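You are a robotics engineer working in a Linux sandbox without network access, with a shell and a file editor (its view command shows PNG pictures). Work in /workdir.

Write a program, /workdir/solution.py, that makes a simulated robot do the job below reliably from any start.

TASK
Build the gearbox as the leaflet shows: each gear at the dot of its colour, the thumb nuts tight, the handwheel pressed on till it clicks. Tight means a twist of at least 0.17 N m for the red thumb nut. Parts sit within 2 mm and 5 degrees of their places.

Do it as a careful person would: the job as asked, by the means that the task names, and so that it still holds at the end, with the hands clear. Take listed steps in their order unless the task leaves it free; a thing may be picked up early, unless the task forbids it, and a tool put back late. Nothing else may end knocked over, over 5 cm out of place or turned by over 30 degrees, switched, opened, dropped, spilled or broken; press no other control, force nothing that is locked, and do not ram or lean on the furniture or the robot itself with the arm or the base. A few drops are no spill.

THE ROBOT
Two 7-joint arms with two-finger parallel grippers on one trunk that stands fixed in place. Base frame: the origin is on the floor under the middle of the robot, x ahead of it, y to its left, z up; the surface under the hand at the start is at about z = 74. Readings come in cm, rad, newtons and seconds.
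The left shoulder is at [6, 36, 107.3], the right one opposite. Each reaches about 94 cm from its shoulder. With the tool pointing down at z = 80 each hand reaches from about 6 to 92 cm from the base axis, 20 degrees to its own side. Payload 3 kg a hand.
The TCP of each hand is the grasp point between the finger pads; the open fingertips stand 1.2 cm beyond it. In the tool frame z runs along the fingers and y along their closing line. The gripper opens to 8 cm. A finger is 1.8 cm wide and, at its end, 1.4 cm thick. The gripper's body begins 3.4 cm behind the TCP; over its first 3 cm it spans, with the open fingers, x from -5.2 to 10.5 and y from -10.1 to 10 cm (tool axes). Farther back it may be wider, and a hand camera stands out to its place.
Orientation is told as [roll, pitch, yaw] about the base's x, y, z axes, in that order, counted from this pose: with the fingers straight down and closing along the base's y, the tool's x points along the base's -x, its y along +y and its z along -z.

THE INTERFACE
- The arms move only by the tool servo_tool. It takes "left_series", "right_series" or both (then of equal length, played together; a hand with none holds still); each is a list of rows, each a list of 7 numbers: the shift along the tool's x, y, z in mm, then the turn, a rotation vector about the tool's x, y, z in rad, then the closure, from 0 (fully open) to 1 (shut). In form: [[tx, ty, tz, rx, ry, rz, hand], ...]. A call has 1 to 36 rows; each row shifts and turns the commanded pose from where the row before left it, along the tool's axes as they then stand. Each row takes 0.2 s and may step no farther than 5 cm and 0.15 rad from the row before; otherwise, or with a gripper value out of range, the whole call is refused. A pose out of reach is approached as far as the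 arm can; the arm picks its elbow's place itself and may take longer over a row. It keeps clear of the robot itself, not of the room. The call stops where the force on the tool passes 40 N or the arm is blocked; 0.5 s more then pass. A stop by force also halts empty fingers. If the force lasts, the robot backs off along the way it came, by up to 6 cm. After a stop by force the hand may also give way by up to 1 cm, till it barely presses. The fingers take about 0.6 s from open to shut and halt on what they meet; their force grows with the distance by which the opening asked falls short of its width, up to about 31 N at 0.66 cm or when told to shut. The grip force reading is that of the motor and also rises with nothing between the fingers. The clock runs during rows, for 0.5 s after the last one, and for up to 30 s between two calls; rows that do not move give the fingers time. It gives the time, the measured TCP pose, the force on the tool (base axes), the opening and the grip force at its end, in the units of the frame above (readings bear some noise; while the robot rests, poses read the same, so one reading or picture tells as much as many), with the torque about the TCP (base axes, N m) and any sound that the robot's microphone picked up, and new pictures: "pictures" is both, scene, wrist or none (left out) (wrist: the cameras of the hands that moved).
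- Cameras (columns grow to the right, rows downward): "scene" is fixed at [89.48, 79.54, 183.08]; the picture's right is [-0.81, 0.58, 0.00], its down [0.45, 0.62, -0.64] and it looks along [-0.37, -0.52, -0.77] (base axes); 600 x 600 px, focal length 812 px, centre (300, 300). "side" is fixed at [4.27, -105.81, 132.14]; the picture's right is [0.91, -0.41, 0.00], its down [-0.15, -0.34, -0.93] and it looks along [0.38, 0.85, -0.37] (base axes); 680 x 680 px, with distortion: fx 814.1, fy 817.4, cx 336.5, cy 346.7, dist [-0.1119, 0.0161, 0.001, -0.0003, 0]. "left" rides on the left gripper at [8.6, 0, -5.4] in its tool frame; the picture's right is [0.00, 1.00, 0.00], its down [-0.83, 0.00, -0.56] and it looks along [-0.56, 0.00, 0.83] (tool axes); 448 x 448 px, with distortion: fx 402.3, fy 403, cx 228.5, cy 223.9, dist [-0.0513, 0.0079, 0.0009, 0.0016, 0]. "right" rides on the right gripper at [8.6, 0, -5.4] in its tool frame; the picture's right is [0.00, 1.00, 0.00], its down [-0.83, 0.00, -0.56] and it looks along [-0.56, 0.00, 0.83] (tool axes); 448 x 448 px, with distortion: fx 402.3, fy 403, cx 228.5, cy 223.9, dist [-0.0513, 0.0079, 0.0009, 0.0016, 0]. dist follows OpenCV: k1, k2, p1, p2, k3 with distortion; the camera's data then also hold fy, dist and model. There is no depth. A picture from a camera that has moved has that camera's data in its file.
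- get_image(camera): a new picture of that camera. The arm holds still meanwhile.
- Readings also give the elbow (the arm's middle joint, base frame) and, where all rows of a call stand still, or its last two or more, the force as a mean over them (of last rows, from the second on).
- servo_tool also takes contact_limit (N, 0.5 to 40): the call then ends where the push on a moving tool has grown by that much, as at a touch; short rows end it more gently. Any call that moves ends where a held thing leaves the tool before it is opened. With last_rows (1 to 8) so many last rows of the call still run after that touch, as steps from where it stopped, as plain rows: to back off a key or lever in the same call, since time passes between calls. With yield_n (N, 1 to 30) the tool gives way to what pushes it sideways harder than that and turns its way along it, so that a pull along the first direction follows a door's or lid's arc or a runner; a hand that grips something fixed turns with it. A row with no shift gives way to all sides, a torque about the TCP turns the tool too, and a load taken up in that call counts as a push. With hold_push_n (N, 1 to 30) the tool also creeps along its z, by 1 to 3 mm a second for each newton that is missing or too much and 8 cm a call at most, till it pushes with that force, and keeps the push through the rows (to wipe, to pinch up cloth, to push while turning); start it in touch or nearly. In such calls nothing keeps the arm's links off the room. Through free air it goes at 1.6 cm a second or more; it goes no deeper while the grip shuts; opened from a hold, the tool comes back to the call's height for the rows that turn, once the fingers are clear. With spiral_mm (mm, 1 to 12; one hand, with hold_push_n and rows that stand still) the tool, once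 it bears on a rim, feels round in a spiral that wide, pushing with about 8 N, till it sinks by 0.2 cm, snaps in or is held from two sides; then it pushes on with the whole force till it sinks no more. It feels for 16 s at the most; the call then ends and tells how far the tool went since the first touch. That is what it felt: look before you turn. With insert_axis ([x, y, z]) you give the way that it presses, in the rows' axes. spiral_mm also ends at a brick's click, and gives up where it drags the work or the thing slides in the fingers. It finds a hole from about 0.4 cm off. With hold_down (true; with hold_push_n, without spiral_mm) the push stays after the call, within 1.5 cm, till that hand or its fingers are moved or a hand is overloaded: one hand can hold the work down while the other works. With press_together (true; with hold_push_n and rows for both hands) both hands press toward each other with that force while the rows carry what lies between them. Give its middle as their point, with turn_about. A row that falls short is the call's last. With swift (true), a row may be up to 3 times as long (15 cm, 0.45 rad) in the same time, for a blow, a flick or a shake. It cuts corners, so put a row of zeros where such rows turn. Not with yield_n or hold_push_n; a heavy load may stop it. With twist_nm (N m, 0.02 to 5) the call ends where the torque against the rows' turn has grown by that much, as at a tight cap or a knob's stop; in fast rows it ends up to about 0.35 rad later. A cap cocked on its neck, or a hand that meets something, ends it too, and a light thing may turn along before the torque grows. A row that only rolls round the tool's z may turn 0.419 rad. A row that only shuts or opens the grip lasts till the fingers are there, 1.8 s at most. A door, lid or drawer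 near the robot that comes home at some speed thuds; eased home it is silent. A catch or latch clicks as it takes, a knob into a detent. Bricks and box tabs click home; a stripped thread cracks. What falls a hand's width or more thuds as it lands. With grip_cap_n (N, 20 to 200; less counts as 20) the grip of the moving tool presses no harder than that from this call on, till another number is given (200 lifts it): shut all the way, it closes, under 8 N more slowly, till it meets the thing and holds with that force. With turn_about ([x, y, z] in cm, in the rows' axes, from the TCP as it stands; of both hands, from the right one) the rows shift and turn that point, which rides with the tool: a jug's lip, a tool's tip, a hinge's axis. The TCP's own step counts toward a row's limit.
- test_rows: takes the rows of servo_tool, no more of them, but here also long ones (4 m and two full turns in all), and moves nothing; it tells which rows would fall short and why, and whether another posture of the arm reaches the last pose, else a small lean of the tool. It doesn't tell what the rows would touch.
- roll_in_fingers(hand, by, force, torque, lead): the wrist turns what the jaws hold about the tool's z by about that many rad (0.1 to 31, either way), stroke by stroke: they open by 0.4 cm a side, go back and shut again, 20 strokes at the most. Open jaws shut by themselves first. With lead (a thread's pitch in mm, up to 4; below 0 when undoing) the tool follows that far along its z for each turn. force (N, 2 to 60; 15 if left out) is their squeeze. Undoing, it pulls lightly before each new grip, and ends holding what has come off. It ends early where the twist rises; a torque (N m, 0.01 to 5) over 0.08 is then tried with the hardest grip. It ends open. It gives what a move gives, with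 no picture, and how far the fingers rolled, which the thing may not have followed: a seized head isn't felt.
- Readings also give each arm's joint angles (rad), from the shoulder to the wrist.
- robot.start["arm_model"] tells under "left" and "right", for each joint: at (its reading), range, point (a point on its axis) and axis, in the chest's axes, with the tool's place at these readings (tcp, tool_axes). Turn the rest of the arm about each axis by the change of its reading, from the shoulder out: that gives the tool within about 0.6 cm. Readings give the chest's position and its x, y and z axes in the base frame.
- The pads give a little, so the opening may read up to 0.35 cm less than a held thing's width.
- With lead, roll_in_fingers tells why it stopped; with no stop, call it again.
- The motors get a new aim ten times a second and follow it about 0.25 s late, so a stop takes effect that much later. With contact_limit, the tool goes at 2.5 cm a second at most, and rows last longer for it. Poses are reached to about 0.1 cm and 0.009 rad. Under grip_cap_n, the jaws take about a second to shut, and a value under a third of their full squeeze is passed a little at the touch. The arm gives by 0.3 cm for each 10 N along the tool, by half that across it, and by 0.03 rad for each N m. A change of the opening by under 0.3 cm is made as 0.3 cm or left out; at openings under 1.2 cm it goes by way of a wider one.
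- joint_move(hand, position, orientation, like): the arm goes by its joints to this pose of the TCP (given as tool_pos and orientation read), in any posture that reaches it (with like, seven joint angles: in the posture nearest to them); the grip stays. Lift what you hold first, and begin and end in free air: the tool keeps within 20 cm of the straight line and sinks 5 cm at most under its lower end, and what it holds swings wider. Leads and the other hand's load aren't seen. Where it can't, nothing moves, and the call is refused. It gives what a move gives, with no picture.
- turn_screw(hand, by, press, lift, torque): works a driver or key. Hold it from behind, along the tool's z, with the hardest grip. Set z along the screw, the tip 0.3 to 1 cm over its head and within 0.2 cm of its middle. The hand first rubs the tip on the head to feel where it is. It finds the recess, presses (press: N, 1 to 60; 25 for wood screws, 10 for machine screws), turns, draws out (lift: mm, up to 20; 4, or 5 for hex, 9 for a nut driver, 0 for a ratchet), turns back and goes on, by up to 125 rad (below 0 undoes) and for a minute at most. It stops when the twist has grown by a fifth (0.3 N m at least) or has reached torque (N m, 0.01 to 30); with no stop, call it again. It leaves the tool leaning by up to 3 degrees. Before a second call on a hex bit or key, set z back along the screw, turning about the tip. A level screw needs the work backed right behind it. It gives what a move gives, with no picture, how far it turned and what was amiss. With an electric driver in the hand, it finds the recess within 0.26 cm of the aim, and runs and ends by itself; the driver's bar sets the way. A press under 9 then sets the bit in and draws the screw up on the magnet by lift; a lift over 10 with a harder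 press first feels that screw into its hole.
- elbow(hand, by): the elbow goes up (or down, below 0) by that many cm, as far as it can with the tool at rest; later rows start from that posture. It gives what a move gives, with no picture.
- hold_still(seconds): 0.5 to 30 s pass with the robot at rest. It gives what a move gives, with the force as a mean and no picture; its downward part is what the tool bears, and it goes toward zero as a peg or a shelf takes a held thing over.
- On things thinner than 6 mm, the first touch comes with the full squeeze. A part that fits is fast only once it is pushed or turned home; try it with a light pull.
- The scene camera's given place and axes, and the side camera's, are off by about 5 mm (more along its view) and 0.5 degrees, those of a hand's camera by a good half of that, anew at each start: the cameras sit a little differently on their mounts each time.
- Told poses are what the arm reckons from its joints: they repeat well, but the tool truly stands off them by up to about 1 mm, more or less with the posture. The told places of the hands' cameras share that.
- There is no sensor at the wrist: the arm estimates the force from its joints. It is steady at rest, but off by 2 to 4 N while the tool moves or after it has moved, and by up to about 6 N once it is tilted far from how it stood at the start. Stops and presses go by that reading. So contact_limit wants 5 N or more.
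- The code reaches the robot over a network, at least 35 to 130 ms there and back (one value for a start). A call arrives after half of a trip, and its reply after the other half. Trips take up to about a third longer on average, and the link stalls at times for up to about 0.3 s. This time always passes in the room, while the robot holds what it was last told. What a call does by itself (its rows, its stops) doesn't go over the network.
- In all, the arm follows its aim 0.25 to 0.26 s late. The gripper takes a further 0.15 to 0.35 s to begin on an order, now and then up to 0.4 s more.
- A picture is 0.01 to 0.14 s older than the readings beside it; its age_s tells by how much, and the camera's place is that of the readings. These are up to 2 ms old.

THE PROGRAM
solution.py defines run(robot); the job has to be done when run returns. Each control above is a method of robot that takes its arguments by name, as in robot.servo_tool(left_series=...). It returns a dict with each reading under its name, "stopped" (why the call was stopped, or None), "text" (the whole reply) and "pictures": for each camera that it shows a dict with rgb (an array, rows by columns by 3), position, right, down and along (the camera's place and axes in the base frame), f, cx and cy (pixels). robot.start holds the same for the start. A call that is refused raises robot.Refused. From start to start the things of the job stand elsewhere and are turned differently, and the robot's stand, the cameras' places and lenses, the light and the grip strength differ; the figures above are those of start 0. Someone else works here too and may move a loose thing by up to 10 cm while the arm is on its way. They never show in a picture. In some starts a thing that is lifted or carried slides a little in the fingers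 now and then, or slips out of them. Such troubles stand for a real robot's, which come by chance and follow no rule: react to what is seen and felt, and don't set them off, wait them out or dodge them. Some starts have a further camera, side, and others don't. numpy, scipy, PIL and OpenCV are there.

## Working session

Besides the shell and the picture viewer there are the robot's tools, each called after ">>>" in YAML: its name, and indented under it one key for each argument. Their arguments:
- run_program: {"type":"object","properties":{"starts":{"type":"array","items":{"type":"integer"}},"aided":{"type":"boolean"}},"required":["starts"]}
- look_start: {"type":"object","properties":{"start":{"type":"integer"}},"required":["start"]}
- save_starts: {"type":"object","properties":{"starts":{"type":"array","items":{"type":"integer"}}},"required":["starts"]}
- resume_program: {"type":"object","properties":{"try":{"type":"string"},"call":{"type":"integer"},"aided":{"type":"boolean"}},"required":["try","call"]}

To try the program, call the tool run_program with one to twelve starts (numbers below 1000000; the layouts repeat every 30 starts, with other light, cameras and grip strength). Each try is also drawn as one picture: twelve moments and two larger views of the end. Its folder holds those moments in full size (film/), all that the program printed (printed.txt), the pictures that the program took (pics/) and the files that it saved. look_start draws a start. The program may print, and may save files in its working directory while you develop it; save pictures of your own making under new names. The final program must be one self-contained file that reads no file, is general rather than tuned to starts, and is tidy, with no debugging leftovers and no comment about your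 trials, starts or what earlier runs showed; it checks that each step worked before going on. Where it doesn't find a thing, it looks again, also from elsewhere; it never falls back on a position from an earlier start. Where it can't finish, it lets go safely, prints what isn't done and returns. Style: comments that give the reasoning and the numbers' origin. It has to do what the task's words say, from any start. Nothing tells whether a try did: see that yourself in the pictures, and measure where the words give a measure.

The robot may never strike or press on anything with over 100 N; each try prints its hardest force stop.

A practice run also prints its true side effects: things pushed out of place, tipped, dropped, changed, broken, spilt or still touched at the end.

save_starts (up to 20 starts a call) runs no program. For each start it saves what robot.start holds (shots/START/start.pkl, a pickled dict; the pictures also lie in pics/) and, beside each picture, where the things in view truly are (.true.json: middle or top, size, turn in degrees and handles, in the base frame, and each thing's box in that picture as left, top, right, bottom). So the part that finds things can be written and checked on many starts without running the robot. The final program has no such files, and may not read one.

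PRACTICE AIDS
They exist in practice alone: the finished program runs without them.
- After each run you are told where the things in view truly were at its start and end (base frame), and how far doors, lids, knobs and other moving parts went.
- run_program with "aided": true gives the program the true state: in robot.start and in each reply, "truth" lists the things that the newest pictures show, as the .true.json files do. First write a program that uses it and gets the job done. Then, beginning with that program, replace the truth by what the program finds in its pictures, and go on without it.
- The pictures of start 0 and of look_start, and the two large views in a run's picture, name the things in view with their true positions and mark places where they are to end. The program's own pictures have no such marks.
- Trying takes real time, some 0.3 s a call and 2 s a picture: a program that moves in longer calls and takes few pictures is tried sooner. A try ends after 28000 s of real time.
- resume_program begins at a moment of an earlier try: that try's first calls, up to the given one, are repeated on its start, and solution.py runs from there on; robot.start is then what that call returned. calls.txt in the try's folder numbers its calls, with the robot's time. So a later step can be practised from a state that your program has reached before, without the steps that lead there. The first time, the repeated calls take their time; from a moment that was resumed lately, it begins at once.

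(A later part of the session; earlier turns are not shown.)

>>> run_program:
  starts: [2,6,18,20,3,8,10,12,15,16,21,27]

```text
start 2: the program ran to its end; ended at 1434 s after 1026 calls; force stops 0; side effects: gb blue on the floor; gb base is still touched; picture: runs/020_start2/film.png
truly, at the start (base frame, cm): gearbox base middle [48.5, -7.3, 77.3], turned 32.0 degrees; orange pinion middle [36.4, 25.5, 76.9], turned -131.0 degrees; yellow double gear middle [55.9, 24.9, 76.4], turned 1.0 degrees; blue output gear middle [57.4, 12.3, 76.4], turned 154.0 degrees; ball bearing middle [35.7, 18.0, 76.4], turned -99.0 degrees; ball bearing middle [34.9, 12.6, 76.4], turned -99.0 degrees; ball bearing middle [34.0, 7.3, 76.4], turned -99.0 degrees; ball bearing middle [30.4, 18.8, 76.4], turned -99.0 degrees; ball bearing middle [29.5, 13.5, 76.4], turned -99.0 degrees; ball bearing middle [28.7, 8.2, 76.4], turned -99.0 degrees; white spacer middle [51.9, -43.9, 75.6], turned 129.0 degrees; white spacer middle [56.5, -37.4, 75.6], turned -19.0 degrees; white spacer middle [39.6, -48.9, 75.6], turned 75.0 degrees; white spacer middle [41.3, -26.6, 77.0], turned -109.0 degrees; teal top plate middle [27.4, -6.7, 75.7], turned -93.0 degrees; red thumb nut middle [38.4, -18.6, 74.7], turned 177.0 degrees
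truly, at the end (base frame, cm): gearbox base middle [25.4, -52.3, 77.3], turned -49.0 degrees; orange pinion middle [76.2, -46.7, 75.4], turned 150.0 degrees; yellow double gear middle [59.3, -44.7, 76.1], turned -139.0 degrees; blue output gear middle [-34.6, -144.4, 1.8], turned 131.0 degrees; ball bearing middle [22.8, -49.4, 75.9], turned 88.0 degrees; ball bearing middle [28.0, -55.2, 75.9], turned 138.0 degrees; ball bearing middle [25.4, -52.3, 75.9], turned 166.0 degrees; ball bearing middle [30.4, 18.8, 76.4], turned -99.0 degrees; ball bearing middle [29.5, 13.5, 76.4], turned -99.0 degrees; ball bearing middle [28.7, 8.2, 76.4], turned -99.0 degrees; white spacer middle [28.4, -59.9, 77.5], turned 120.0 degrees; white spacer middle [32.5, -56.3, 77.5], turned 36.0 degrees; white spacer middle [18.2, -48.3, 77.5], turned 8.0 degrees; white spacer middle [22.2, -44.7, 77.5], turned 143.0 degrees; teal top plate middle [27.4, -6.7, 75.7], turned -93.0 degrees; red thumb nut middle [36.2, -1.5, 74.7], turned 86.0 degrees
Trying again: the left arm can't go there: it found no way there; nothing moved.
Trying again: the spacer has slipped out of the fingers.
Trying again: the right hand was stopped on its way: stopped (right hand): the held thing left the tool; the commanded pose is now the measured one.
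Trying again: no spacer is to be seen.
Trying again: no spacer is to be seen.
Trying again: no spacer is to be seen.
Trying again: no spacer is to be seen.
Giving up: the spacer did not go in.
Not fitted: spacer, top plate, bearing, bearing, bearing, thumb nut, thumb nut, thumb nut, thumb nut, handwheel.

start 6: the program ran to its end; ended at 1856 s after 724 calls; force stops 0; side effects: none; picture: runs/020_start6/film.png
truly, at the start (base frame, cm): gearbox base middle [57.8, 11.8, 77.3], turned -93.0 degrees; orange pinion middle [45.0, 49.3, 76.9], turned 9.0 degrees; yellow double gear middle [72.4, 43.7, 76.4], turned 155.0 degrees; blue output gear middle [73.3, 12.1, 76.4], turned 176.0 degrees; ball bearing middle [47.2, 38.0, 76.4], turned -97.0 degrees; ball bearing middle [46.5, 32.7, 76.4], turned -97.0 degrees; ball bearing middle [45.9, 27.3, 76.4], turned -97.0 degrees; ball bearing middle [41.8, 38.7, 76.4], turned -97.0 degrees; ball bearing middle [41.2, 33.3, 76.4], turned -97.0 degrees; ball bearing middle [40.5, 28.0, 76.4], turned -97.0 degrees; white spacer middle [72.8, -21.2, 75.6], turned 52.0 degrees; white spacer middle [47.5, -20.6, 75.6], turned 140.0 degrees; white spacer middle [67.6, -16.4, 75.6], turned 162.0 degrees; white spacer middle [57.4, -8.2, 77.0], turned -99.0 degrees; teal top plate middle [42.7, 3.8, 75.7], turned -89.0 degrees; red thumb nut middle [51.4, -9.1, 75.1], turned -93.0 degrees
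truly, at the end (base frame, cm): gearbox base middle [58.1, 11.5, 77.3], turned -93.0 degrees; orange pinion middle [58.4, 15.4, 78.5], turned -31.0 degrees; yellow double gear middle [58.2, 11.5, 77.9], turned 114.0 degrees; blue output gear middle [58.0, 7.7, 77.9], turned 158.0 degrees; ball bearing middle [58.2, 11.5, 75.8], turned -130.0 degrees; ball bearing middle [58.0, 7.6, 79.7], turned -115.0 degrees; ball bearing middle [58.0, 7.7, 75.8], turned -143.0 degrees; ball bearing middle [58.2, 11.5, 79.7], turned -115.0 degrees; ball bearing middle [58.4, 15.4, 79.8], turned -110.0 degrees; ball bearing middle [58.4, 15.4, 75.8], turned -146.0 degrees; white spacer middle [55.9, 19.5, 77.5], turned 146.0 degrees; white spacer middle [55.1, 3.8, 77.5], turned 122.0 degrees; white spacer middle [61.2, 19.2, 77.5], turned 130.0 degrees; white spacer middle [60.5, 3.6, 77.5], turned -79.0 degrees; teal top plate middle [58.2, 11.5, 79.4], turned -93.0 degrees; red thumb nut middle [61.2, 19.2, 80.5], turned 13.0 degrees
Trying again: turning a nut: the grip shut on nothing.
The gearbox is built.

start 18: the program ran to its end; ended at 1738 s after 689 calls; force stops 0; side effects: none; picture: runs/020_start18/film.png
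truly, at the start (base frame, cm): gearbox base middle [58.8, 15.1, 77.3], turned 76.0 degrees; orange pinion middle [43.9, 21.8, 76.9], turned -166.0 degrees; yellow double gear middle [62.1, 49.6, 76.4], turned 82.0 degrees; blue output gear middle [61.9, 36.0, 76.4], turned -25.0 degrees; ball bearing middle [43.0, 41.8, 76.4], turned -93.0 degrees; ball bearing middle [42.7, 36.4, 76.4], turned -93.0 degrees; ball bearing middle [42.4, 31.0, 76.4], turned -93.0 degrees; ball bearing middle [37.6, 42.1, 76.4], turned -93.0 degrees; ball bearing middle [37.3, 36.7, 76.4], turned -93.0 degrees; ball bearing middle [37.0, 31.4, 76.4], turned -93.0 degrees; white spacer middle [41.4, 1.7, 75.6], turned 58.0 degrees; white spacer middle [48.5, -28.3, 75.6], turned 108.0 degrees; white spacer middle [60.8, -1.5, 75.6], turned 129.0 degrees; white spacer middle [29.1, -2.7, 75.6], turned 29.0 degrees; teal top plate middle [34.1, 9.6, 75.5], turned -97.0 degrees; red thumb nut middle [48.2, 2.8, 74.7], turned 7.0 degrees
truly, at the end (base frame, cm): gearbox base middle [58.3, 15.5, 77.3], turned 76.0 degrees; orange pinion middle [57.4, 11.7, 78.5], turned -169.0 degrees; yellow double gear middle [58.3, 15.4, 77.9], turned 51.0 degrees; blue output gear middle [59.2, 19.2, 77.9], turned -37.0 degrees; ball bearing middle [58.3, 15.4, 75.8], turned -153.0 degrees; ball bearing middle [59.2, 19.2, 79.7], turned -109.0 degrees; ball bearing middle [59.2, 19.2, 75.8], turned -167.0 degrees; ball bearing middle [58.3, 15.4, 79.7], turned -136.0 degrees; ball bearing middle [57.4, 11.7, 79.7], turned -104.0 degrees; ball bearing middle [57.4, 11.7, 75.8], turned -113.0 degrees; white spacer middle [57.6, 23.7, 77.5], turned 68.0 degrees; white spacer middle [59.0, 7.3,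 77.5], turned 158.0 degrees; white spacer middle [53.8, 8.6, 77.5], turned 26.0 degrees; white spacer middle [62.8, 22.4, 77.5], turned 136.0 degrees; teal top plate middle [58.3, 15.5, 79.4], turned -104.0 degrees; red thumb nut middle [57.6, 23.7, 80.5], turned -95.0 degrees
Trying again: the thumb nut has moved.
The gearbox is built.

start 20: the program ran to its end; ended at 1757 s after 713 calls; force stops 0; side effects: none; picture: runs/020_start20/film.png
truly, at the start (base frame, cm): gearbox base middle [53.0, 5.5, 77.3], turned -89.0 degrees; orange pinion middle [66.0, 4.4, 76.9], turned 55.0 degrees; yellow double gear middle [57.0, 36.0, 77.1], turned -90.0 degrees; blue output gear middle [72.2, 24.8, 76.4], turned -110.0 degrees; ball bearing middle [47.5, 37.8, 76.4], turned -100.0 degrees; ball bearing middle [46.6, 32.5, 76.4], turned -100.0 degrees; ball bearing middle [45.7, 27.2, 76.4], turned -100.0 degrees; ball bearing middle [42.2, 38.8, 76.4], turned -100.0 degrees; ball bearing middle [41.3, 33.4, 76.4], turned -100.0 degrees; ball bearing middle [40.3, 28.1, 76.4], turned -100.0 degrees; white spacer middle [63.4, -0.6, 75.6], turned 55.0 degrees; white spacer middle [62.6, -22.5, 77.0], turned 70.0 degrees; white spacer middle [52.3, -37.2, 75.6], turned -107.0 degrees; white spacer middle [39.0, -21.6, 75.6], turned -97.0 degrees; teal top plate middle [36.8, 7.5, 75.7], turned -90.0 degrees; red thumb nut middle [52.4, -6.4, 75.1], turned -143.0 degrees
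truly, at the end (base frame, cm): gearbox base middle [52.7, 5.5, 77.3], turned -89.0 degrees; orange pinion middle [52.6, 9.3, 78.5], turned 33.0 degrees; yellow double gear middle [52.7, 5.4, 77.9], turned -118.0 degrees; blue output gear middle [52.8, 1.6, 77.9], turned -132.0 degrees; ball bearing middle [52.7, 5.4, 75.8], turned -132.0 degrees; ball bearing middle [52.6, 9.3, 79.8], turned -176.0 degrees; ball bearing middle [52.7, 1.6, 75.8], turned -143.0 degrees; ball bearing middle [52.8, 1.6, 79.7], turned -136.0 degrees; ball bearing middle [52.6, 9.3, 75.8], turned -157.0 degrees; ball bearing middle [52.7, 5.4, 79.7], turned -113.0 degrees; white spacer middle [49.9, 13.2, 77.5], turned 161.0 degrees; white spacer middle [50.1, -2.4, 77.5], turned 86.0 degrees; white spacer middle [55.5, -2.3, 77.5], turned -37.0 degrees; white spacer middle [55.2, 13.3, 77.5], turned -121.0 degrees; teal top plate middle [52.7, 5.4, 79.4], turned -89.0 degrees; red thumb nut middle [55.2, 13.3, 80.5], turned -121.0 degrees
The gearbox is built.

start 3: the program ran to its end; ended at 1607 s after 617 calls; force stops 0; side effects: none; picture: runs/020_start3/film.png
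truly, at the start (base frame, cm): gearbox base middle [55.0, -1.0, 77.3], turned -90.0 degrees; orange pinion middle [38.7, 41.6, 76.9], turned 146.0 degrees; yellow double gear middle [67.8, 28.9, 76.4], turned -114.0 degrees; blue output gear middle [62.4, 16.3, 76.3], turned -106.0 degrees; ball bearing middle [43.8, 30.3, 76.4], turned -74.0 degrees; ball bearing middle [45.4, 25.1, 76.4], turned -74.0 degrees; ball bearing middle [46.9, 19.9, 76.4], turned -74.0 degrees; ball bearing middle [38.7, 28.7, 76.4], turned -74.0 degrees; ball bearing middle [40.2, 23.6, 76.4], turned -74.0 degrees; ball bearing middle [41.7, 18.4, 76.4], turned -74.0 degrees; white spacer middle [66.7, -38.1, 75.6], turned -44.0 degrees; white spacer middle [65.9, -33.0, 75.6], turned 28.0 degrees; white spacer middle [58.9, -14.7, 75.6], turned -21.0 degrees; white spacer middle [41.8, -19.7, 75.6], turned -64.0 degrees; teal top plate middle [41.3, 0.3, 75.6], turned -83.0 degrees; red thumb nut middle [48.1, -24.3, 74.7], turned -35.0 degrees
truly, at the end (base frame, cm): gearbox base middle [55.0, -1.2, 77.3], turned -89.0 degrees; orange pinion middle [55.0, 2.7, 78.5], turned 122.0 degrees; yellow double gear middle [55.0, -1.2, 77.9], turned -145.0 degrees; blue output gear middle [55.1, -5.0, 77.9], turned -173.0 degrees; ball bearing middle [55.0, 2.7, 79.7], turned -101.0 degrees; ball bearing middle [55.0, -1.2, 75.8], turned -98.0 degrees; ball bearing middle [55.1, -5.1, 75.8], turned -120.0 degrees; ball bearing middle [55.0, -1.2, 79.7], turned -98.0 degrees; ball bearing middle [55.1, -5.0, 79.7], turned -98.0 degrees; ball bearing middle [55.0, 2.7, 75.8], turned -117.0 degrees; white spacer middle [57.6, 6.6, 77.5], turned -15.0 degrees; white spacer middle [52.5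, -9.0, 77.5], turned 46.0 degrees; white spacer middle [57.8, -9.0, 77.5], turned -64.0 degrees; white spacer middle [52.2, 6.6, 77.5], turned 11.0 degrees; teal top plate middle [55.0, -1.2, 79.4], turned -89.0 degrees; red thumb nut middle [52.2, 6.6, 80.5], turned 32.0 degrees
The gearbox is built.

start 8: the program ran to its end; ended at 1042 s after 554 calls; force stops 2, the hardest at 52 N; side effects: gb lid is still touched; picture: runs/020_start8/film.png
truly, at the start (base frame, cm): gearbox base middle [49.6, 0.5, 77.3], turned 87.0 degrees; orange pinion middle [55.6, 42.2, 76.9], turned -97.0 degrees; yellow double gear middle [51.4, 27.7, 77.1], turned -89.0 degrees; blue output gear middle [56.4, 17.6, 76.4], turned 124.0 degrees; ball bearing middle [40.6, 29.3, 76.4], turned -74.0 degrees; ball bearing middle [42.0, 24.1, 76.4], turned -74.0 degrees; ball bearing middle [43.5, 18.9, 76.4], turned -74.0 degrees; ball bearing middle [35.4, 27.8, 76.4], turned -74.0 degrees; ball bearing middle [36.9, 22.6, 76.4], turned -74.0 degrees; ball bearing middle [38.3, 17.5, 76.4], turned -74.0 degrees; white spacer middle [27.2, -6.1, 75.6], turned -126.0 degrees; white spacer middle [57.6, -13.7, 75.6], turned -156.0 degrees; white spacer middle [59.0, -8.4, 75.6], turned 100.0 degrees; white spacer middle [32.1, -31.4, 75.6], turned 90.0 degrees; teal top plate middle [37.5, -6.7, 75.7], turned -86.0 degrees; red thumb nut middle [49.0, -16.3, 74.7], turned -175.0 degrees
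truly, at the end (base frame, cm): gearbox base middle [52.8, -7.6, 77.3], turned 89.0 degrees; orange pinion middle [52.7, -11.5, 78.5], turned -151.0 degrees; yellow double gear middle [52.8, -7.6, 77.9], turned -120.0 degrees; blue output gear middle [52.9, -3.8, 77.9], turned 5.0 degrees; ball bearing middle [52.9, -3.8, 79.7], turned -102.0 degrees; ball bearing middle [52.9, -3.8, 75.8], turned -132.0 degrees; ball bearing middle [52.8, -7.7, 75.8], turned -58.0 degrees; ball bearing middle [52.7, -11.5, 79.7], turned -104.0 degrees; ball bearing middle [52.8, -7.7, 79.8], turned -87.0 degrees; ball bearing middle [52.7, -11.5, 75.8], turned -116.0 degrees; white spacer middle [50.3, 0.2, 77.5], turned -98.0 degrees; white spacer middle [49.8, -15.3, 77.5], turned -96.0 degrees; white spacer middle [55.7, 0.1, 77.5], turned -38.0 degrees; white spacer middle [55.3, -15.5, 77.5], turned 161.0 degrees; teal top plate middle [52.8, -7.7, 79.4], turned -92.0 degrees; red thumb nut middle [50.3, 0.2, 80.5], turned -129.0 degrees
Trying again: the left hand was stopped on its way: stopped in row 3 (left hand): the held thing left the tool; the commanded pose is now the measured one.
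Trying again: turning a nut: the arm has no room for the strokes.
Trying again: the right hand was stopped on its way: stopped (right hand): the force on the tool passed its limit at 52 N (the readings are from after the stop); the commanded pose is now the measured one.
Trying again: no clear way for the right hand.
Trying again: no clear way for the right hand.
Trying again: no clear way for the right hand.
Trying again: no clear way for the right hand.
Giving up: the thumb nut did not go in.
While clearing up: no clear way for the right hand.
Not fitted: thumb nut, thumb nut, thumb nut, thumb nut, handwheel.

start 10: the program ran to its end; ended at 1829 s after 756 calls; force stops 1, the hardest at 40 N; side effects: none; picture: runs/020_start10/film.png
truly, at the start (base frame, cm): gearbox base middle [62.9, 4.7, 77.3], turned 2.0 degrees; orange pinion middle [61.1, 41.6, 76.9], turned 44.0 degrees; yellow double gear middle [59.2, 26.7, 77.1], turned -91.0 degrees; blue output gear middle [68.3, 28.3, 76.4], turned -152.0 degrees; ball bearing middle [48.8, 31.9, 76.4], turned -83.0 degrees; ball bearing middle [49.4, 26.6, 76.4], turned -83.0 degrees; ball bearing middle [50.1, 21.2, 76.4], turned -83.0 degrees; ball bearing middle [43.4, 31.3, 76.4], turned -83.0 degrees; ball bearing middle [44.1, 25.9, 76.4], turned -83.0 degrees; ball bearing middle [44.8, 20.5, 76.4], turned -83.0 degrees; white spacer middle [38.6, -10.0, 75.6], turned 115.0 degrees; white spacer middle [66.1, -42.3, 75.6], turned -27.0 degrees; white spacer middle [43.4, -28.0, 75.6], turned 68.0 degrees; white spacer middle [47.4, -35.5, 75.6], turned 104.0 degrees; teal top plate middle [45.4, -3.1, 75.4], turned -90.0 degrees; red thumb nut middle [60.4, -12.1, 74.7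], turned 62.0 degrees
truly, at the end (base frame, cm): gearbox base middle [63.1, 4.3, 77.3], turned 2.0 degrees; orange pinion middle [59.2, 4.2, 78.5], turned -6.0 degrees; yellow double gear middle [63.1, 4.3, 77.9], turned -105.0 degrees; blue output gear middle [66.9, 4.4, 77.9], turned -172.0 degrees; ball bearing middle [63.1, 4.3, 79.7], turned -105.0 degrees; ball bearing middle [67.0, 4.4, 79.7], turned -81.0 degrees; ball bearing middle [63.1, 4.3, 75.8], turned -87.0 degrees; ball bearing middle [59.2, 4.2, 75.8], turned -45.0 degrees; ball bearing middle [59.2, 4.2, 79.8], turned -87.0 degrees; ball bearing middle [66.9, 4.4, 75.8], turned -35.0 degrees; white spacer middle [70.8, 7.3, 77.5], turned 31.0 degrees; white spacer middle [71.0, 1.9, 77.5], turned 80.0 degrees; white spacer middle [55.4, 1.4, 77.5], turned 65.0 degrees; white spacer middle [55.2, 6.9, 77.5], turned -135.0 degrees; teal top plate middle [63.1, 4.3, 79.4], turned -178.0 degrees; red thumb nut middle [70.8, 7.3, 80.5], turned -75.0 degrees
Trying again: the jaws shut to 1.04 cm, which is not the yellow gear.
Trying again: turning a nut: the grip shut on nothing.
The gearbox is built.

start 12: the program ran to its end; ended at 1736 s after 758 calls; force stops 0; side effects: none; picture: runs/020_start12/film.png
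truly, at the start (base frame, cm): gearbox base middle [73.2, -9.5, 77.3], turned -88.0 degrees; orange pinion middle [51.1, 34.8, 76.9], turned -40.0 degrees; yellow double gear middle [83.8, 32.0, 76.4], turned 24.0 degrees; blue output gear middle [77.5, 19.3, 76.4], turned -48.0 degrees; ball bearing middle [59.3, 19.9, 76.4], turned -111.0 degrees; ball bearing middle [57.3, 14.9, 76.4], turned -111.0 degrees; ball bearing middle [55.4, 9.8, 76.4], turned -111.0 degrees; ball bearing middle [54.2, 21.9, 76.4], turned -111.0 degrees; ball bearing middle [52.3, 16.8, 76.4], turned -111.0 degrees; ball bearing middle [50.3, 11.8, 76.4], turned -111.0 degrees; white spacer middle [77.4, -36.8, 75.6], turned -74.0 degrees; white spacer middle [44.0, -23.9, 75.6], turned -157.0 degrees; white spacer middle [44.2, -11.1, 75.6], turned -124.0 degrees; white spacer middle [53.5, -17.9, 77.0], turned 92.0 degrees; teal top plate middle [56.4, -3.3, 75.5], turned -38.0 degrees; red thumb nut middle [62.8, -17.7, 74.7], turned -11.0 degrees
truly, at the end (base frame, cm): gearbox base middle [73.3, -9.6, 77.3], turned -87.0 degrees; orange pinion middle [73.1, -5.7, 78.5], turned -73.0 degrees; yellow double gear middle [73.3, -9.6, 77.9], turned -10.0 degrees; blue output gear middle [73.6, -13.4, 77.9], turned -68.0 degrees; ball bearing middle [73.3, -9.6, 79.7], turned -136.0 degrees; ball bearing middle [73.1, -5.7, 79.8], turned -147.0 degrees; ball bearing middle [73.5, -13.4, 75.8], turned -84.0 degrees; ball bearing middle [73.1, -5.8, 75.8], turned -153.0 degrees; ball bearing middle [73.3, -9.6, 75.8], turned -124.0 degrees; ball bearing middle [73.6, -13.4, 79.7], turned -150.0 degrees; white spacer middle [70.2, -2.0, 77.5], turned 3.0 degrees; white spacer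 middle [75.6, -1.6, 77.5], turned -134.0 degrees; white spacer middle [71.1, -17.5, 77.5], turned -141.0 degrees; white spacer middle [76.4, -17.2, 77.5], turned 4.0 degrees; teal top plate middle [73.4, -9.6, 79.4], turned -87.0 degrees; red thumb nut middle [71.0, -17.5, 80.5], turned -146.0 degrees
Trying again: the right hand was stopped on its way: stopped (right hand): the held thing left the tool; the commanded pose is now the measured one.
The gearbox is built.

start 15: the program ran to its end; ended at 1778 s after 716 calls; force stops 1, the hardest at 48 N; side effects: none; picture: runs/020_start15/film.png
truly, at the start (base frame, cm): gearbox base middle [55.0, 3.5, 77.3], turned -4.0 degrees; orange pinion middle [59.9, 19.2, 76.9], turned -83.0 degrees; yellow double gear middle [52.9, 43.2, 76.4], turned 84.0 degrees; blue output gear middle [54.2, 14.8, 76.3], turned 15.0 degrees; ball bearing middle [39.0, 32.9, 76.4], turned -83.0 degrees; ball bearing middle [39.6, 27.5, 76.4], turned -83.0 degrees; ball bearing middle [40.3, 22.2, 76.4], turned -83.0 degrees; ball bearing middle [33.6, 32.2, 76.4], turned -83.0 degrees; ball bearing middle [34.3, 26.9, 76.4], turned -83.0 degrees; ball bearing middle [35.0, 21.5, 76.4], turned -83.0 degrees; white spacer middle [62.1, -23.2, 75.6], turned 13.0 degrees; white spacer middle [50.4, -40.3, 75.6], turned 126.0 degrees; white spacer middle [60.2, -28.4, 75.6], turned 34.0 degrees; white spacer middle [53.4, -30.4, 77.0], turned 32.0 degrees; teal top plate middle [34.6, 6.0, 75.5], turned 81.0 degrees; red thumb nut middle [50.1, -9.4, 74.7], turned 151.0 degrees
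truly, at the end (base frame, cm): gearbox base middle [55.2, 3.2, 77.3], turned -6.0 degrees; orange pinion middle [51.4, 3.5, 78.5], turned -106.0 degrees; yellow double gear middle [55.2, 3.2, 77.9], turned 41.0 degrees; blue output gear middle [59.1, 2.8, 77.9], turned -40.0 degrees; ball bearing middle [51.4, 3.5, 75.8], turned -57.0 degrees; ball bearing middle [59.1, 2.8, 75.8], turned -43.0 degrees; ball bearing middle [55.2, 3.2, 75.8], turned -74.0 degrees; ball bearing middle [51.4, 3.5, 79.7], turned -123.0 degrees; ball bearing middle [55.2, 3.2, 79.7], turned -119.0 degrees; ball bearing middle [59.1, 2.8, 79.7], turned -102.0 degrees; white spacer middle [47.7, 6.6, 77.5], turned 114.0 degrees; white spacer middle [47.2, 1.3, 77.5], turned 142.0 degrees; white spacer middle [63.2, 5.1, 77.5], turned 30.0 degrees; white spacer middle [62.7, -0.2, 77.5], turned -29.0 degrees; teal top plate middle [55.2, 3.2, 79.4], turned -5.0 degrees; red thumb nut middle [63.2, 5.1, 80.5], turned 142.0 degrees
Trying again: no clear way for the left hand.
The gearbox is built.

start 16: the program ran to its end; ended at 1737 s after 620 calls; force stops 1, the hardest at 49 N; side effects: none; picture: runs/020_start16/film.png
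truly, at the start (base frame, cm): gearbox base middle [58.5, 9.4, 77.3], turned -23.0 degrees; orange pinion middle [47.6, 53.8, 76.9], turned 79.0 degrees; yellow double gear middle [66.1, 35.3, 76.4], turned -4.0 degrees; blue output gear middle [56.2, 24.5, 77.1], turned -88.0 degrees; ball bearing middle [46.6, 34.3, 76.4], turned -123.0 degrees; ball bearing middle [43.6, 29.8, 76.4], turned -123.0 degrees; ball bearing middle [40.6, 25.3, 76.4], turned -123.0 degrees; ball bearing middle [42.1, 37.2, 76.4], turned -123.0 degrees; ball bearing middle [39.1, 32.7, 76.4], turned -123.0 degrees; ball bearing middle [36.1, 28.2, 76.4], turned -123.0 degrees; white spacer middle [65.8, -10.6, 75.6], turned -20.0 degrees; white spacer middle [42.3, -4.6, 75.6], turned 161.0 degrees; white spacer middle [33.6, -11.0, 75.6], turned -16.0 degrees; white spacer middle [44.2, -22.9, 75.6], turned -156.0 degrees; teal top plate middle [38.6, 8.1, 75.7], turned -81.0 degrees; red thumb nut middle [52.8, -4.9, 74.7], turned 176.0 degrees
truly, at the end (base frame, cm): gearbox base middle [58.3, 9.3, 77.3], turned -22.0 degrees; orange pinion middle [54.8, 10.8, 78.5], turned 44.0 degrees; yellow double gear middle [58.3, 9.3, 77.9], turned -26.0 degrees; blue output gear middle [61.9, 7.8, 77.9], turned -103.0 degrees; ball bearing middle [58.3, 9.3, 75.8], turned -143.0 degrees; ball bearing middle [61.9, 7.8, 79.9], turned -135.0 degrees; ball bearing middle [61.9, 7.8, 75.8], turned -96.0 degrees; ball bearing middle [58.4, 9.3, 79.7], turned -143.0 degrees; ball bearing middle [54.7, 10.8, 75.8], turned -116.0 degrees; ball bearing middle [54.8, 10.8, 79.8], turned -173.0 degrees; white spacer middle [50.0, 9.7, 77.5], turned 23.0 degrees; white spacer middle [66.6,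 8.8, 77.5], turned -144.0 degrees; white spacer middle [64.5, 3.8, 77.5], turned 20.0 degrees; white spacer middle [52.1, 14.7, 77.5], turned -114.0 degrees; teal top plate middle [58.4, 9.3, 79.4], turned -22.0 degrees; red thumb nut middle [50.1, 9.7, 80.5], turned -142.0 degrees
The gearbox is built.

start 21: the program ran to its end; ended at 981 s after 718 calls; force stops 1, the hardest at 40 N; side effects: none; picture: runs/020_start21/film.png
truly, at the start (base frame, cm): gearbox base middle [54.2, 0.9, 77.3], turned -179.0 degrees; orange pinion middle [38.8, 49.9, 76.9], turned 73.0 degrees; yellow double gear middle [59.4, 41.7, 76.4], turned -147.0 degrees; blue output gear middle [62.4, 18.0, 76.4], turned 158.0 degrees; ball bearing middle [36.9, 41.2, 76.4], turned -82.0 degrees; ball bearing middle [37.6, 35.8, 76.4], turned -82.0 degrees; ball bearing middle [38.3, 30.5, 76.4], turned -82.0 degrees; ball bearing middle [31.6, 40.5, 76.4], turned -82.0 degrees; ball bearing middle [32.3, 35.1, 76.4], turned -82.0 degrees; ball bearing middle [33.0, 29.8, 76.4], turned -82.0 degrees; white spacer middle [33.8, -7.3, 75.6], turned -3.0 degrees; white spacer middle [41.4, 9.4, 75.6], turned 119.0 degrees; white spacer middle [44.0, -11.8, 75.6], turned -155.0 degrees; white spacer middle [40.9, -8.8, 75.6], turned 179.0 degrees; teal top plate middle [30.8, 16.1, 75.7], turned -84.0 degrees; red thumb nut middle [54.0, -13.3, 76.1], turned -69.0 degrees
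truly, at the end (base frame, cm): gearbox base middle [54.1, 0.9, 77.3], turned -179.0 degrees; orange pinion middle [58.0, 0.9, 78.5], turned 16.0 degrees; yellow double gear middle [54.1, 0.9, 77.9], turned 172.0 degrees; blue output gear middle [50.2, 0.8, 77.9], turned 130.0 degrees; ball bearing middle [58.0, 0.9, 75.8], turned -35.0 degrees; ball bearing middle [54.2, 0.9, 75.8], turned -90.0 degrees; ball bearing middle [50.3, 0.8, 75.8], turned -51.0 degrees; ball bearing middle [31.6, 40.5, 76.4], turned -82.0 degrees; ball bearing middle [32.3, 35.1, 76.4], turned -82.0 degrees; ball bearing middle [50.2, 0.8, 79.7], turned -110.0 degrees; white spacer middle [46.3, -2.0, 77.5], turned -57.0 degrees; white spacer middle [61.9, -1.7, 77.5], turned 139.0 degrees; white spacer middle [61.9, 3.7, 77.5], turned -61.0 degrees; white spacer middle [46.3, 3.4, 77.5], turned -162.0 degrees; teal top plate middle [54.1, 0.8, 79.4], turned -179.0 degrees; red thumb nut middle [54.0, -13.3, 76.1], turned -69.0 degrees
Trying again: the right arm can't go there: it found no way there; nothing moved.
Trying again: the right arm can't go there: it found no way there; nothing moved.
Trying again: the right arm can't go there: it found no way there; nothing moved.
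Trying again: the right arm can't go there: it found no way there; nothing moved.
Trying again: the right arm can't go there: it found no way there; nothing moved.
Trying again: the right arm can't go there: it found no way there; nothing moved.
Trying again: the right arm can't go there: it found no way there; nothing moved.
Giving up: the bearing did not go in.
Not fitted: bearing, bearing, thumb nut, thumb nut, thumb nut, thumb nut, handwheel.

start 27: the program ran to its end; ended at 1646 s after 708 calls; force stops 2, the hardest at 40 N; side effects: none; picture: runs/020_start27/film.png
truly, at the start (base frame, cm): gearbox base middle [56.0, -3.1, 77.3], turned -101.0 degrees; orange pinion middle [40.8, 36.9, 75.4], turned -81.0 degrees; yellow double gear middle [61.9, 36.3, 76.4], turned 56.0 degrees; blue output gear middle [58.0, 23.4, 76.3], turned -147.0 degrees; ball bearing middle [41.3, 32.4, 76.4], turned -81.0 degrees; ball bearing middle [42.1, 27.0, 76.4], turned -81.0 degrees; ball bearing middle [43.0, 21.7, 76.4], turned -81.0 degrees; ball bearing middle [35.9, 31.5, 76.4], turned -81.0 degrees; ball bearing middle [36.8, 26.2, 76.4], turned -81.0 degrees; ball bearing middle [37.7, 20.9, 76.4], turned -81.0 degrees; white spacer middle [49.0, -36.0, 75.6], turned -121.0 degrees; white spacer middle [67.4, 1.8, 75.6], turned -121.0 degrees; white spacer middle [66.0, -6.5, 75.6], turned 27.0 degrees; white spacer middle [65.7, -17.6, 75.6], turned -14.0 degrees; teal top plate middle [41.9, 4.9, 75.7], turned -95.0 degrees; red thumb nut middle [45.0, -17.7, 74.7], turned -76.0 degrees
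truly, at the end (base frame, cm): gearbox base middle [55.9, -3.4, 77.3], turned -100.0 degrees; orange pinion middle [56.6, 0.4, 78.5], turned -78.0 degrees; yellow double gear middle [55.9, -3.4, 77.9], turned 27.0 degrees; blue output gear middle [55.2, -7.2, 77.9], turned 159.0 degrees; ball bearing middle [56.6, 0.3, 75.8], turned -151.0 degrees; ball bearing middle [55.9, -3.4, 75.8], turned -114.0 degrees; ball bearing middle [55.2, -7.2, 75.8], turned -138.0 degrees; ball bearing middle [56.7, 0.4, 79.8], turned -110.0 degrees; ball bearing middle [55.9, -3.4, 79.7], turned -104.0 degrees; ball bearing middle [55.2, -7.2, 79.7], turned -104.0 degrees; white spacer middle [57.2, -11.6, 77.5], turned -31.0 degrees; white spacer middle [54.7, 4.7, 77.5], turned -42.0 degrees; white spacer middle [59.9, 3.8, 77.5], turned 29.0 degrees; white spacer middle [51.9, -10.6, 77.5], turned -14.0 degrees; teal top plate middle [55.9, -3.4, 79.4], turned -100.0 degrees; red thumb nut middle [57.1, -11.6, 80.5], turned -89.0 degrees
Trying again: the left hand was stopped on its way: stopped in row 3 (left hand): the held thing left the tool; the commanded pose is now the measured one.
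Trying again: the thumb nut has moved.
The gearbox is built.
```

```bash
cd /workdir && cp -r src src_020 && dev/lg 020_start2 "FILLED|PRINT|STOCK|SETDOWN|HEMMED|SHOVED|PICKED" | tail -40
```

```text
[118] STOCK [('bearing', 6), ('blue gear', 1), ('yellow gear', 1), ('orange pinion', 1), ('spacer', 4), ('top plate', 0), ('thumb nut', 4), ('handwheel', 1)] [0. 0. 0.]
[118] HEMMED thumb nut [ 38.48 -18.58  74.89] lean 179
[123] HEMMED thumb nut [ 38.42 -18.55  74.82] lean 180
[131] PICKED left thumb nut pitch 134 [-0.45  0.    1.02] 2.17
[138] SETDOWN left [41.84  5.53 80.93] lean 105
[138] HEMMED thumb nut [42.    2.09 75.26] lean 105
[142] HEMMED thumb nut [41.96  2.16 75.14] lean 89
[150] PICKED left thumb nut pitch 56 [-0.45  0.    0.6 ] 2.2
[157] SETDOWN left [37.47  0.85 80.89] lean 30
[170] PICKED right bearing pitch 6 [-0.    0.    0.97] 2.08
[190] FILLED 0 bearing cpu 4
[202] PICKED right bearing pitch 0 [0.   0.   0.97] 2.08
[221] FILLED 1 bearing cpu 2
[234] PICKED left bearing pitch 0 [0.   0.   0.97] 2.05
[253] FILLED 2 bearing cpu 6
[265] PICKED left blue gear pitch 0 [-0.   0.   0.6] 0.65
[276] FILLED 3 blue gear cpu 3
[288] PICKED left yellow gear pitch 0 [-0.   0.   0.6] 0.65
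[300] FILLED 4 yellow gear cpu 3
[312] PICKED left orange pinion pitch 0 [0.  0.  0.3] 0.65
[329] FILLED 5 orange pinion cpu 2
[342] PICKED right spacer pitch 0 [ 0.   -0.    0.45] 1.32
[351] FILLED 6 spacer cpu 2
[363] PICKED right spacer pitch 0 [0.   0.   0.45] 1.3
[373] FILLED 7 spacer cpu 2
[385] PICKED right spacer pitch 0 [ 0.   -0.    0.45] 1.3
[394] FILLED 8 spacer cpu 2
[406] PICKED right spacer pitch 0 [0.   0.   0.45] 1.3
[413] PRINT Trying again: the spacer has slipped out of the fingers.
[415] PRINT Trying again: the right hand was stopped on its way: stopped (right hand): the held thing left the tool; the commanded pose is now the measured one.
[453] STOCK [('bearing', 3), ('blue gear', 0), ('yellow gear', 0), ('orange pinion', 0), ('spacer', 0), ('top plate', 0), ('thumb nut', 4), ('handwheel', 1)] [21.7  -3.96
[565] PRINT Trying again: no spacer is to be seen.
[603] STOCK [('bearing', 3), ('blue gear', 0), ('yellow gear', 0), ('orange pinion', 0), ('spacer', 0), ('top plate', 0), ('thumb nut', 4), ('handwheel', 1)] [ -0.68 -13.
[717] PRINT Trying again: no spacer is to be seen.
[755] STOCK [('bearing', 3), ('blue gear', 0), ('yellow gear', 0), ('orange pinion', 0), ('spacer', 0), ('top plate', 0), ('thumb nut', 4), ('handwheel', 1)] [0. 0. 0.]
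[869] PRINT Trying again: no spacer is to be seen.
[907] STOCK [('bearing', 3), ('blue gear', 0), ('yellow gear', 0), ('orange pinion', 0), ('spacer', 0), ('top plate', 0), ('thumb nut', 4), ('handwheel', 1)] [0. 0. 0.]
[1021] PRINT Trying again: no spacer is to be seen.
[1021] PRINT Giving up: the spacer did not go in.
[1022] PRINT Not fitted: spacer, top plate, bearing, bearing, bearing, thumb nut, thumb nut, thumb nut, thumb nut, handwheel.
```

View /workdir/runs/020_start2/film.png

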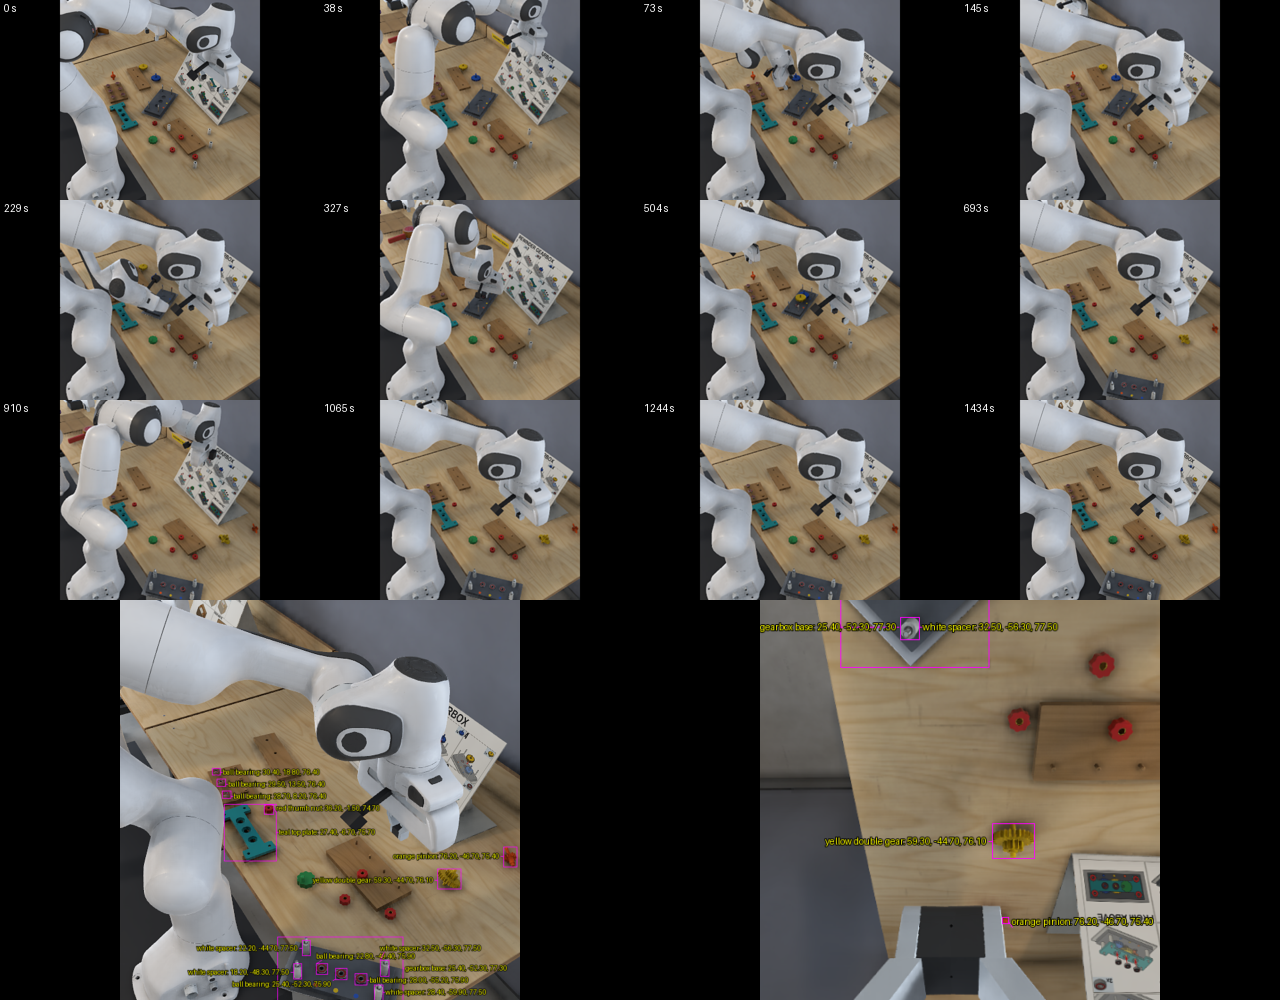

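```bash
cd /workdir && dev/calls 020_start2 404 416 260; echo; dev/lg 020_start2 "PRINT" | head -3; dev/calls 020_start2 76 82 260; grep THING runs/020_start2/log.txt | cut -c1-100
```

```text
[404] servo r 1 t 655.0 p [39.57, -48.9, 77.01] [-0.005, 0.002, -0.082] F [-0.3, 1.7, 1.8] w 1.3 32.9 
[405] servo r 11 {'cl': 9} t 657.8 p [39.54, -48.88, 81.89] [-0.005, 0.004, -0.082] F [1.4, 1.3, -2.2] w 1.3 33.1 
[406] look right pick<g
[406] REGARD [-0.06 0.04 0.54] by [-0.02 0.04 0.07] [-0. 0. 1.5] like 0.95
[406] PICKED right spacer pitch 0 [0. 0. 0.45] 1.3
[407] joint r 0 t 660.3 p [43.3, -13.76, 86.72] [0.0, 0.0, 0.977] F [0.8, 0.2, -1.4] w 1.3 32.6 
[408] look right sight_seat<lower
[408] REGARD [-0.08 0.04 0.56] by [-0.02 -0. 0.02] [-0. 0. 1.2] like 0.79
[408] TRACK [0.02 0.02 0. ] -0.2
[409] servo r 2 {'cl': 10} t 662.4 p [43.4, -13.77, 83.92] [0.0, 0.0, 0.975] F [-0.9, 3.2, 0.7] w 1.3 32.4 
[410] servo r 1 t 663.2 p [43.39, -13.81, 84.11] [0.0, 0.007, 0.983] F [-0.6, 2.1, -1.0] w 1.3 32.8 
[411] servo r 1 t 664.0 p [43.28, -13.73, 83.98] [0.0, 0.0, 0.976] F [0.4, 0.4, -0.7] w 1.3 33.3 
[412] servo r 1 t 664.9 p [43.36, -13.79, 83.98] [0.0, 0.002, 0.976] F [-0.1, 0.8, 0.2] w 1.3 33.2 
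[413] servo r 21 {'cl': 8} t 668.7 p [43.31, -13.8, 80.56] [0.0, 0.002, 0.976] F [1.4, 1.6, 2.5] w 0.55 32.9 STOP16 touch
[413] PRINT Trying again: the spacer has slipped out of the fingers.
[414] servo r 1 t 669.5 p [43.31, -13.8, 80.56] [0.0, 0.002, 0.976] F [1.9, 1.9, 1.6] w 0.55 32.7 
[415] joint r 0 t 672.3 p [36.0, -52.06, 108.3] [-0.001, -0.004, -0.002] F [2.2, 0.0, -1.0] w 0.0 25.9 heard: thud, thud, thud | stopped (right hand): the held thing left the tool; the commanded pose is now the measured one
[415] PRINT Trying again: the right hand was stopped on its way: stopped (right hand): the held thing left the tool; the commanded pose is now the measured one.
[416] joint r 0 t 673.2 p [35.99, -52.05, 108.05] [-0.001, -0.004, 0.0] F [2.1, 0.2, -0.3] w 0.0 26.0 heard: thud

[81] PRINT Trying again: the left arm can't go there: it found no way there; nothing moved.
[413] PRINT Trying again: the spacer has slipped out of the fingers.
[415] PRINT Trying again: the right hand was stopped on its way: stopped (right hand): the held thing left the tool; the commanded pose is now the measured one.
[76] joint l 0 t 118.4 p [36.39, -16.96, 84.05] [0.0, -0.099, -0.633] F [0.6, 2.1, 0.6] w 8.0 0.1 
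[77] look left view<inspect
[77] INSPECT left thumb nut [ 38.44 -18.56 74.77] lean 179
[77] HEMMED thumb nut [ 38.44 -18.56 74.77] lean 179
[78] servo l 1 t 128.5 p [36.38, -16.96, 84.05] [0.0, -0.099, -0.635] F [0.6, 2.1, 0.7] w 4.3 0.0 
[79] servo l 2 t 129.6 p [36.36, -16.92, 89.05] [0.0, -0.101, -0.635] F [1.7, 0.9, 2.9] w 4.3 0.0 
[79] REFUSED joint_move it found no way there; nothing moved
[80] joint l 0 t 131.5 p [34.04, -17.2, 87.52] [0.318, 0.236, -1.758] F [2.1, 2.7, 1.5] w 4.3 0.0 
[80] REFUSED joint_move it found no way there; nothing moved
[81] joint l 0 t 132.9 p [34.14, -17.92, 87.85] [0.283, 0.536, -2.274] F [-1.3, 5.0, 1.7] w 4.3 0.0 
[81] REFUSED joint_move it found no way there; nothing moved
[81] REFUSED joint_move it found no way there; nothing moved
[81] PRINT Trying again: the left arm can't go there: it found no way there; nothing moved.
[82] joint l 0 t 136.5 p [61.03, 52.09, 106.17] [-0.001, 0.246, 0.0] F [0.8, -0.4, 0.5] w 4.3 0.0 
[73] THING fixed [48.537 -7.349 77.376] lean 0 yaw -148
[73] THING fixed [ 68.228 -15.177  72.3  ] lean 60 yaw -3
[73] THING fixed [49.196 18.571 74.7  ] lean 0 yaw 82
[73] THING fixed [ 45.531 -32.504  75.15 ] lean 0 yaw 90
[73] THING fixed [32.33  13.066 74.7  ] lean 0 yaw 81
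[73] THING bearing [35.804 17.956 76.437] lean 0 yaw 3
[73] THING bearing [30.535 18.831 76.388] lean 0 yaw 0
[73] THING bearing [28.764  8.178 76.428] lean 0 yaw -5
[73] THING bearing [29.639 13.504 76.42 ] lean 0 yaw 3
[73] THING bearing [34.05   7.321 76.473] lean 0 yaw -5
[73] THING bearing [34.923 12.639 76.575] lean 0 yaw -6
[73] THING blue gear [57.456 12.247 76.589] lean 0 yaw 175
[73] THING yellow gear [56.006 24.828 76.34 ] lean 0 yaw -6
[73] THING orange pinion [36.507 25.439 76.936] lean 0 yaw -12
[73] THING spacer [ 56.569 -37.33   75.673] lean 0 yaw 8
[73] THING spacer [ 39.7   -48.901  75.6  ] lean 0 yaw -8
[73] THING spacer [ 51.981 -43.845  75.6  ] lean 0 yaw -0
[73] THING spacer [ 41.335 -26.568  77.034] lean 0 yaw -9
[73] THING top plate [27.489 -6.701 75.65 ] lean 0 yaw 87
[73] THING thumb nut [ 42.643 -45.25   74.75 ] lean 0 yaw -10
[73] THING thumb nut [ 36.44 -36.99  74.75] lean 0 yaw -8
[73] THING thumb nut [ 43.135 -33.877  76.162] lean 0 yaw -4
[73] THING thumb nut [ 38.419 -18.549  74.775] lean 179 yaw 177
[73] THING handwheel [ 32.188 -27.438  75.631] lean 7 yaw 97
```

```bash
cd /workdir && dev/lg 020_start8 "PRINT|STOCK|SETDOWN|HEMMED|SHOVED" | tail -14; n=$(grep "no room for the strokes" runs/020_start8/log.txt | head -1 | sed -E 's/^\[([0-9]+)\].*/\1/'); dev/calls 020_start8 $((n-8)) $((n+8)) 420
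```

```text
[181] PRINT Trying again: the left hand was stopped on its way: stopped in row 3 (left hand): the held thing left the tool; the commanded pose is now the measured one.
[219] STOCK [('bearing', 3), ('blue gear', 1), ('yellow gear', 1), ('orange pinion', 1), ('spacer', 4), ('top plate', 1), ('thumb nut', 4), ('handwheel', 1)] [0. 0. 0.]
[552] PRINT Trying again: turning a nut: the arm has no room for the strokes.
[554] PRINT Trying again: the right hand was stopped on its way: stopped (right hand): the force on the tool passed its limit at 52 N (the readings are from after the sto
[554] PRINT Trying again: no clear way for the right hand.
[554] PRINT Trying again: no clear way for the right hand.
[554] PRINT Trying again: no clear way for the right hand.
[554] PRINT Trying again: no clear way for the right hand.
[554] PRINT Giving up: the thumb nut did not go in.
[554] PRINT While clearing up: no clear way for the right hand.
[554] PRINT Not fitted: thumb nut, thumb nut, thumb nut, thumb nut, handwheel.
[542] joint r 0 t 823.8 p [47.24, 8.08, 88.97] [-0.003, -0.001, 2.023] F [0.9, -0.6, -0.3] w 2.26 43.9 
[543] servo r 1 t 824.6 p [47.18, 8.01, 87.52] [0.003, -0.004, 2.021] F [0.8, 0.3, 0.8] w 2.26 43.8 
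[544] look right sight_seat<lower
[544] REGARD [-0.06 0.02 0.6 ] by [ 0.02 -0. -0.01] [0. 0. 0.] like 0.94
[544] TRACK [ 0.06 -0.01 0. ] -0.1
[545] servo r 2 {'cl': 10} t 827.4 p [47.28, 8.09, 82.65] [-0.005, -0.003, 2.021] F [0.6, 1.8, -0.3] w 2.23 43.8 
[546] servo r 6 {'cl': 8} t 828.8 p [47.25, 8.14, 82.03] [-0.004, -0.002, 2.023] F [-0.7, 0.7, 1.7] w 2.21 43.8 STOP4 touch
[546] SINK thumb nut True [-0.04 0.06 0.58]
[547] roll_ r 0 {'by': 15, 'lead': 1.0, 'torque': 0.25} t 879.9 p [47.18, 8.2, 81.77] [0.009, 0.01, -0.415] F [0.4, 0.4, 0.3] w 3.53 0.0 fingers rolled: 14.992 | strokes: 6
[548] roll_ r 0 {'by': 15, 'lead': 1.0, 'torque': 0.25} t 941.1 p [47.11, 8.2, 81.56] [0.019, 0.009, 0.288] F [1.6, -0.8, 0.6] w 3.53 0.1 fingers rolled: 14.992 | strokes: 6
[549] roll_ r 0 {'by': 15, 'lead': 1.0, 'torque': 0.25} t 979.7 p [47.23, 8.17, 81.45] [0.014, 0.019, -0.524] F [-0.8, -0.1, 0.3] w 3.53 0.0 fingers rolled: 7.418 | strokes: 5 | stopped: the twist at the wrist rose to the torque asked for
[550] roll_ r 0 {'by': 15, 'lead': 1.0, 'torque': 0.25} t 1037.4 p [46.92, 8.35, 81.5] [-0.021, 0.014, -2.009] F [1.1, -0.3, -1.6] w 2.28 16.3 fingers rolled: 4.241 | strokes: 9 | stopped: the arm has no room for the strokes
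[551] servo r 1 t 1038.8 p [46.93, 8.34, 81.5] [-0.021, 0.015, -2.009] F [1.0, -0.2, -1.6] w 3.26 0.1 
[552] servo r 3 t 1039.6 p [46.93, 8.34, 81.5] [-0.021, 0.015, -2.009] F [1.1, -0.2, -1.6] w 3.26 0.1 right hand out of reach, approached as far as the arm can: row 1 (row 1: joint 7 at its end (1 is at the shoulder); short by 2.0 cm and 0.0 rad)
[552] PRINT Trying again: turning a nut: the arm has no room for the strokes.
[553] servo r 4 t 1040.6 p [46.93, 8.35, 81.5] [-0.021, 0.015, -2.009] F [1.0, -0.1, -1.6] w 3.26 0.1 right hand out of reach, approached as far as the arm can: row 1 (row 1: joint 7 at its end (1 is at the shoulder); short by 1.9 cm and 0.0 rad)
[554] joint r 0 t 1042.3 p [50.11, -0.12, 81.45] [-0.15, 0.004, -1.92] F [-1.2, 1.2, 2.2] w 3.24 0.0 stopped (right hand): the force on the tool passed its limit at 52 N (the readings are from after the stop); the commanded pose is now the measured one
[554] PRINT Trying again: the right hand was stopped on its way: stopped (right hand): the force on the tool passed its limit at 52 N (the readings are from after the stop); the commanded pose is now the measured one.
[554] PRINT Trying again: no clear way for the right hand.
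[554] PRINT Trying again: no clear way for the right hand.
[554] PRINT Trying again: no clear way for the right hand.
[554] PRINT Trying again: no clear way for the right hand.
[554] PRINT Giving up: the thumb nut did not go in.
[554] PRINT While clearing up: no clear way for the right hand.
[554] PRINT Not fitted: thumb nut, thumb nut, thumb nut, thumb nut, handwheel.
```

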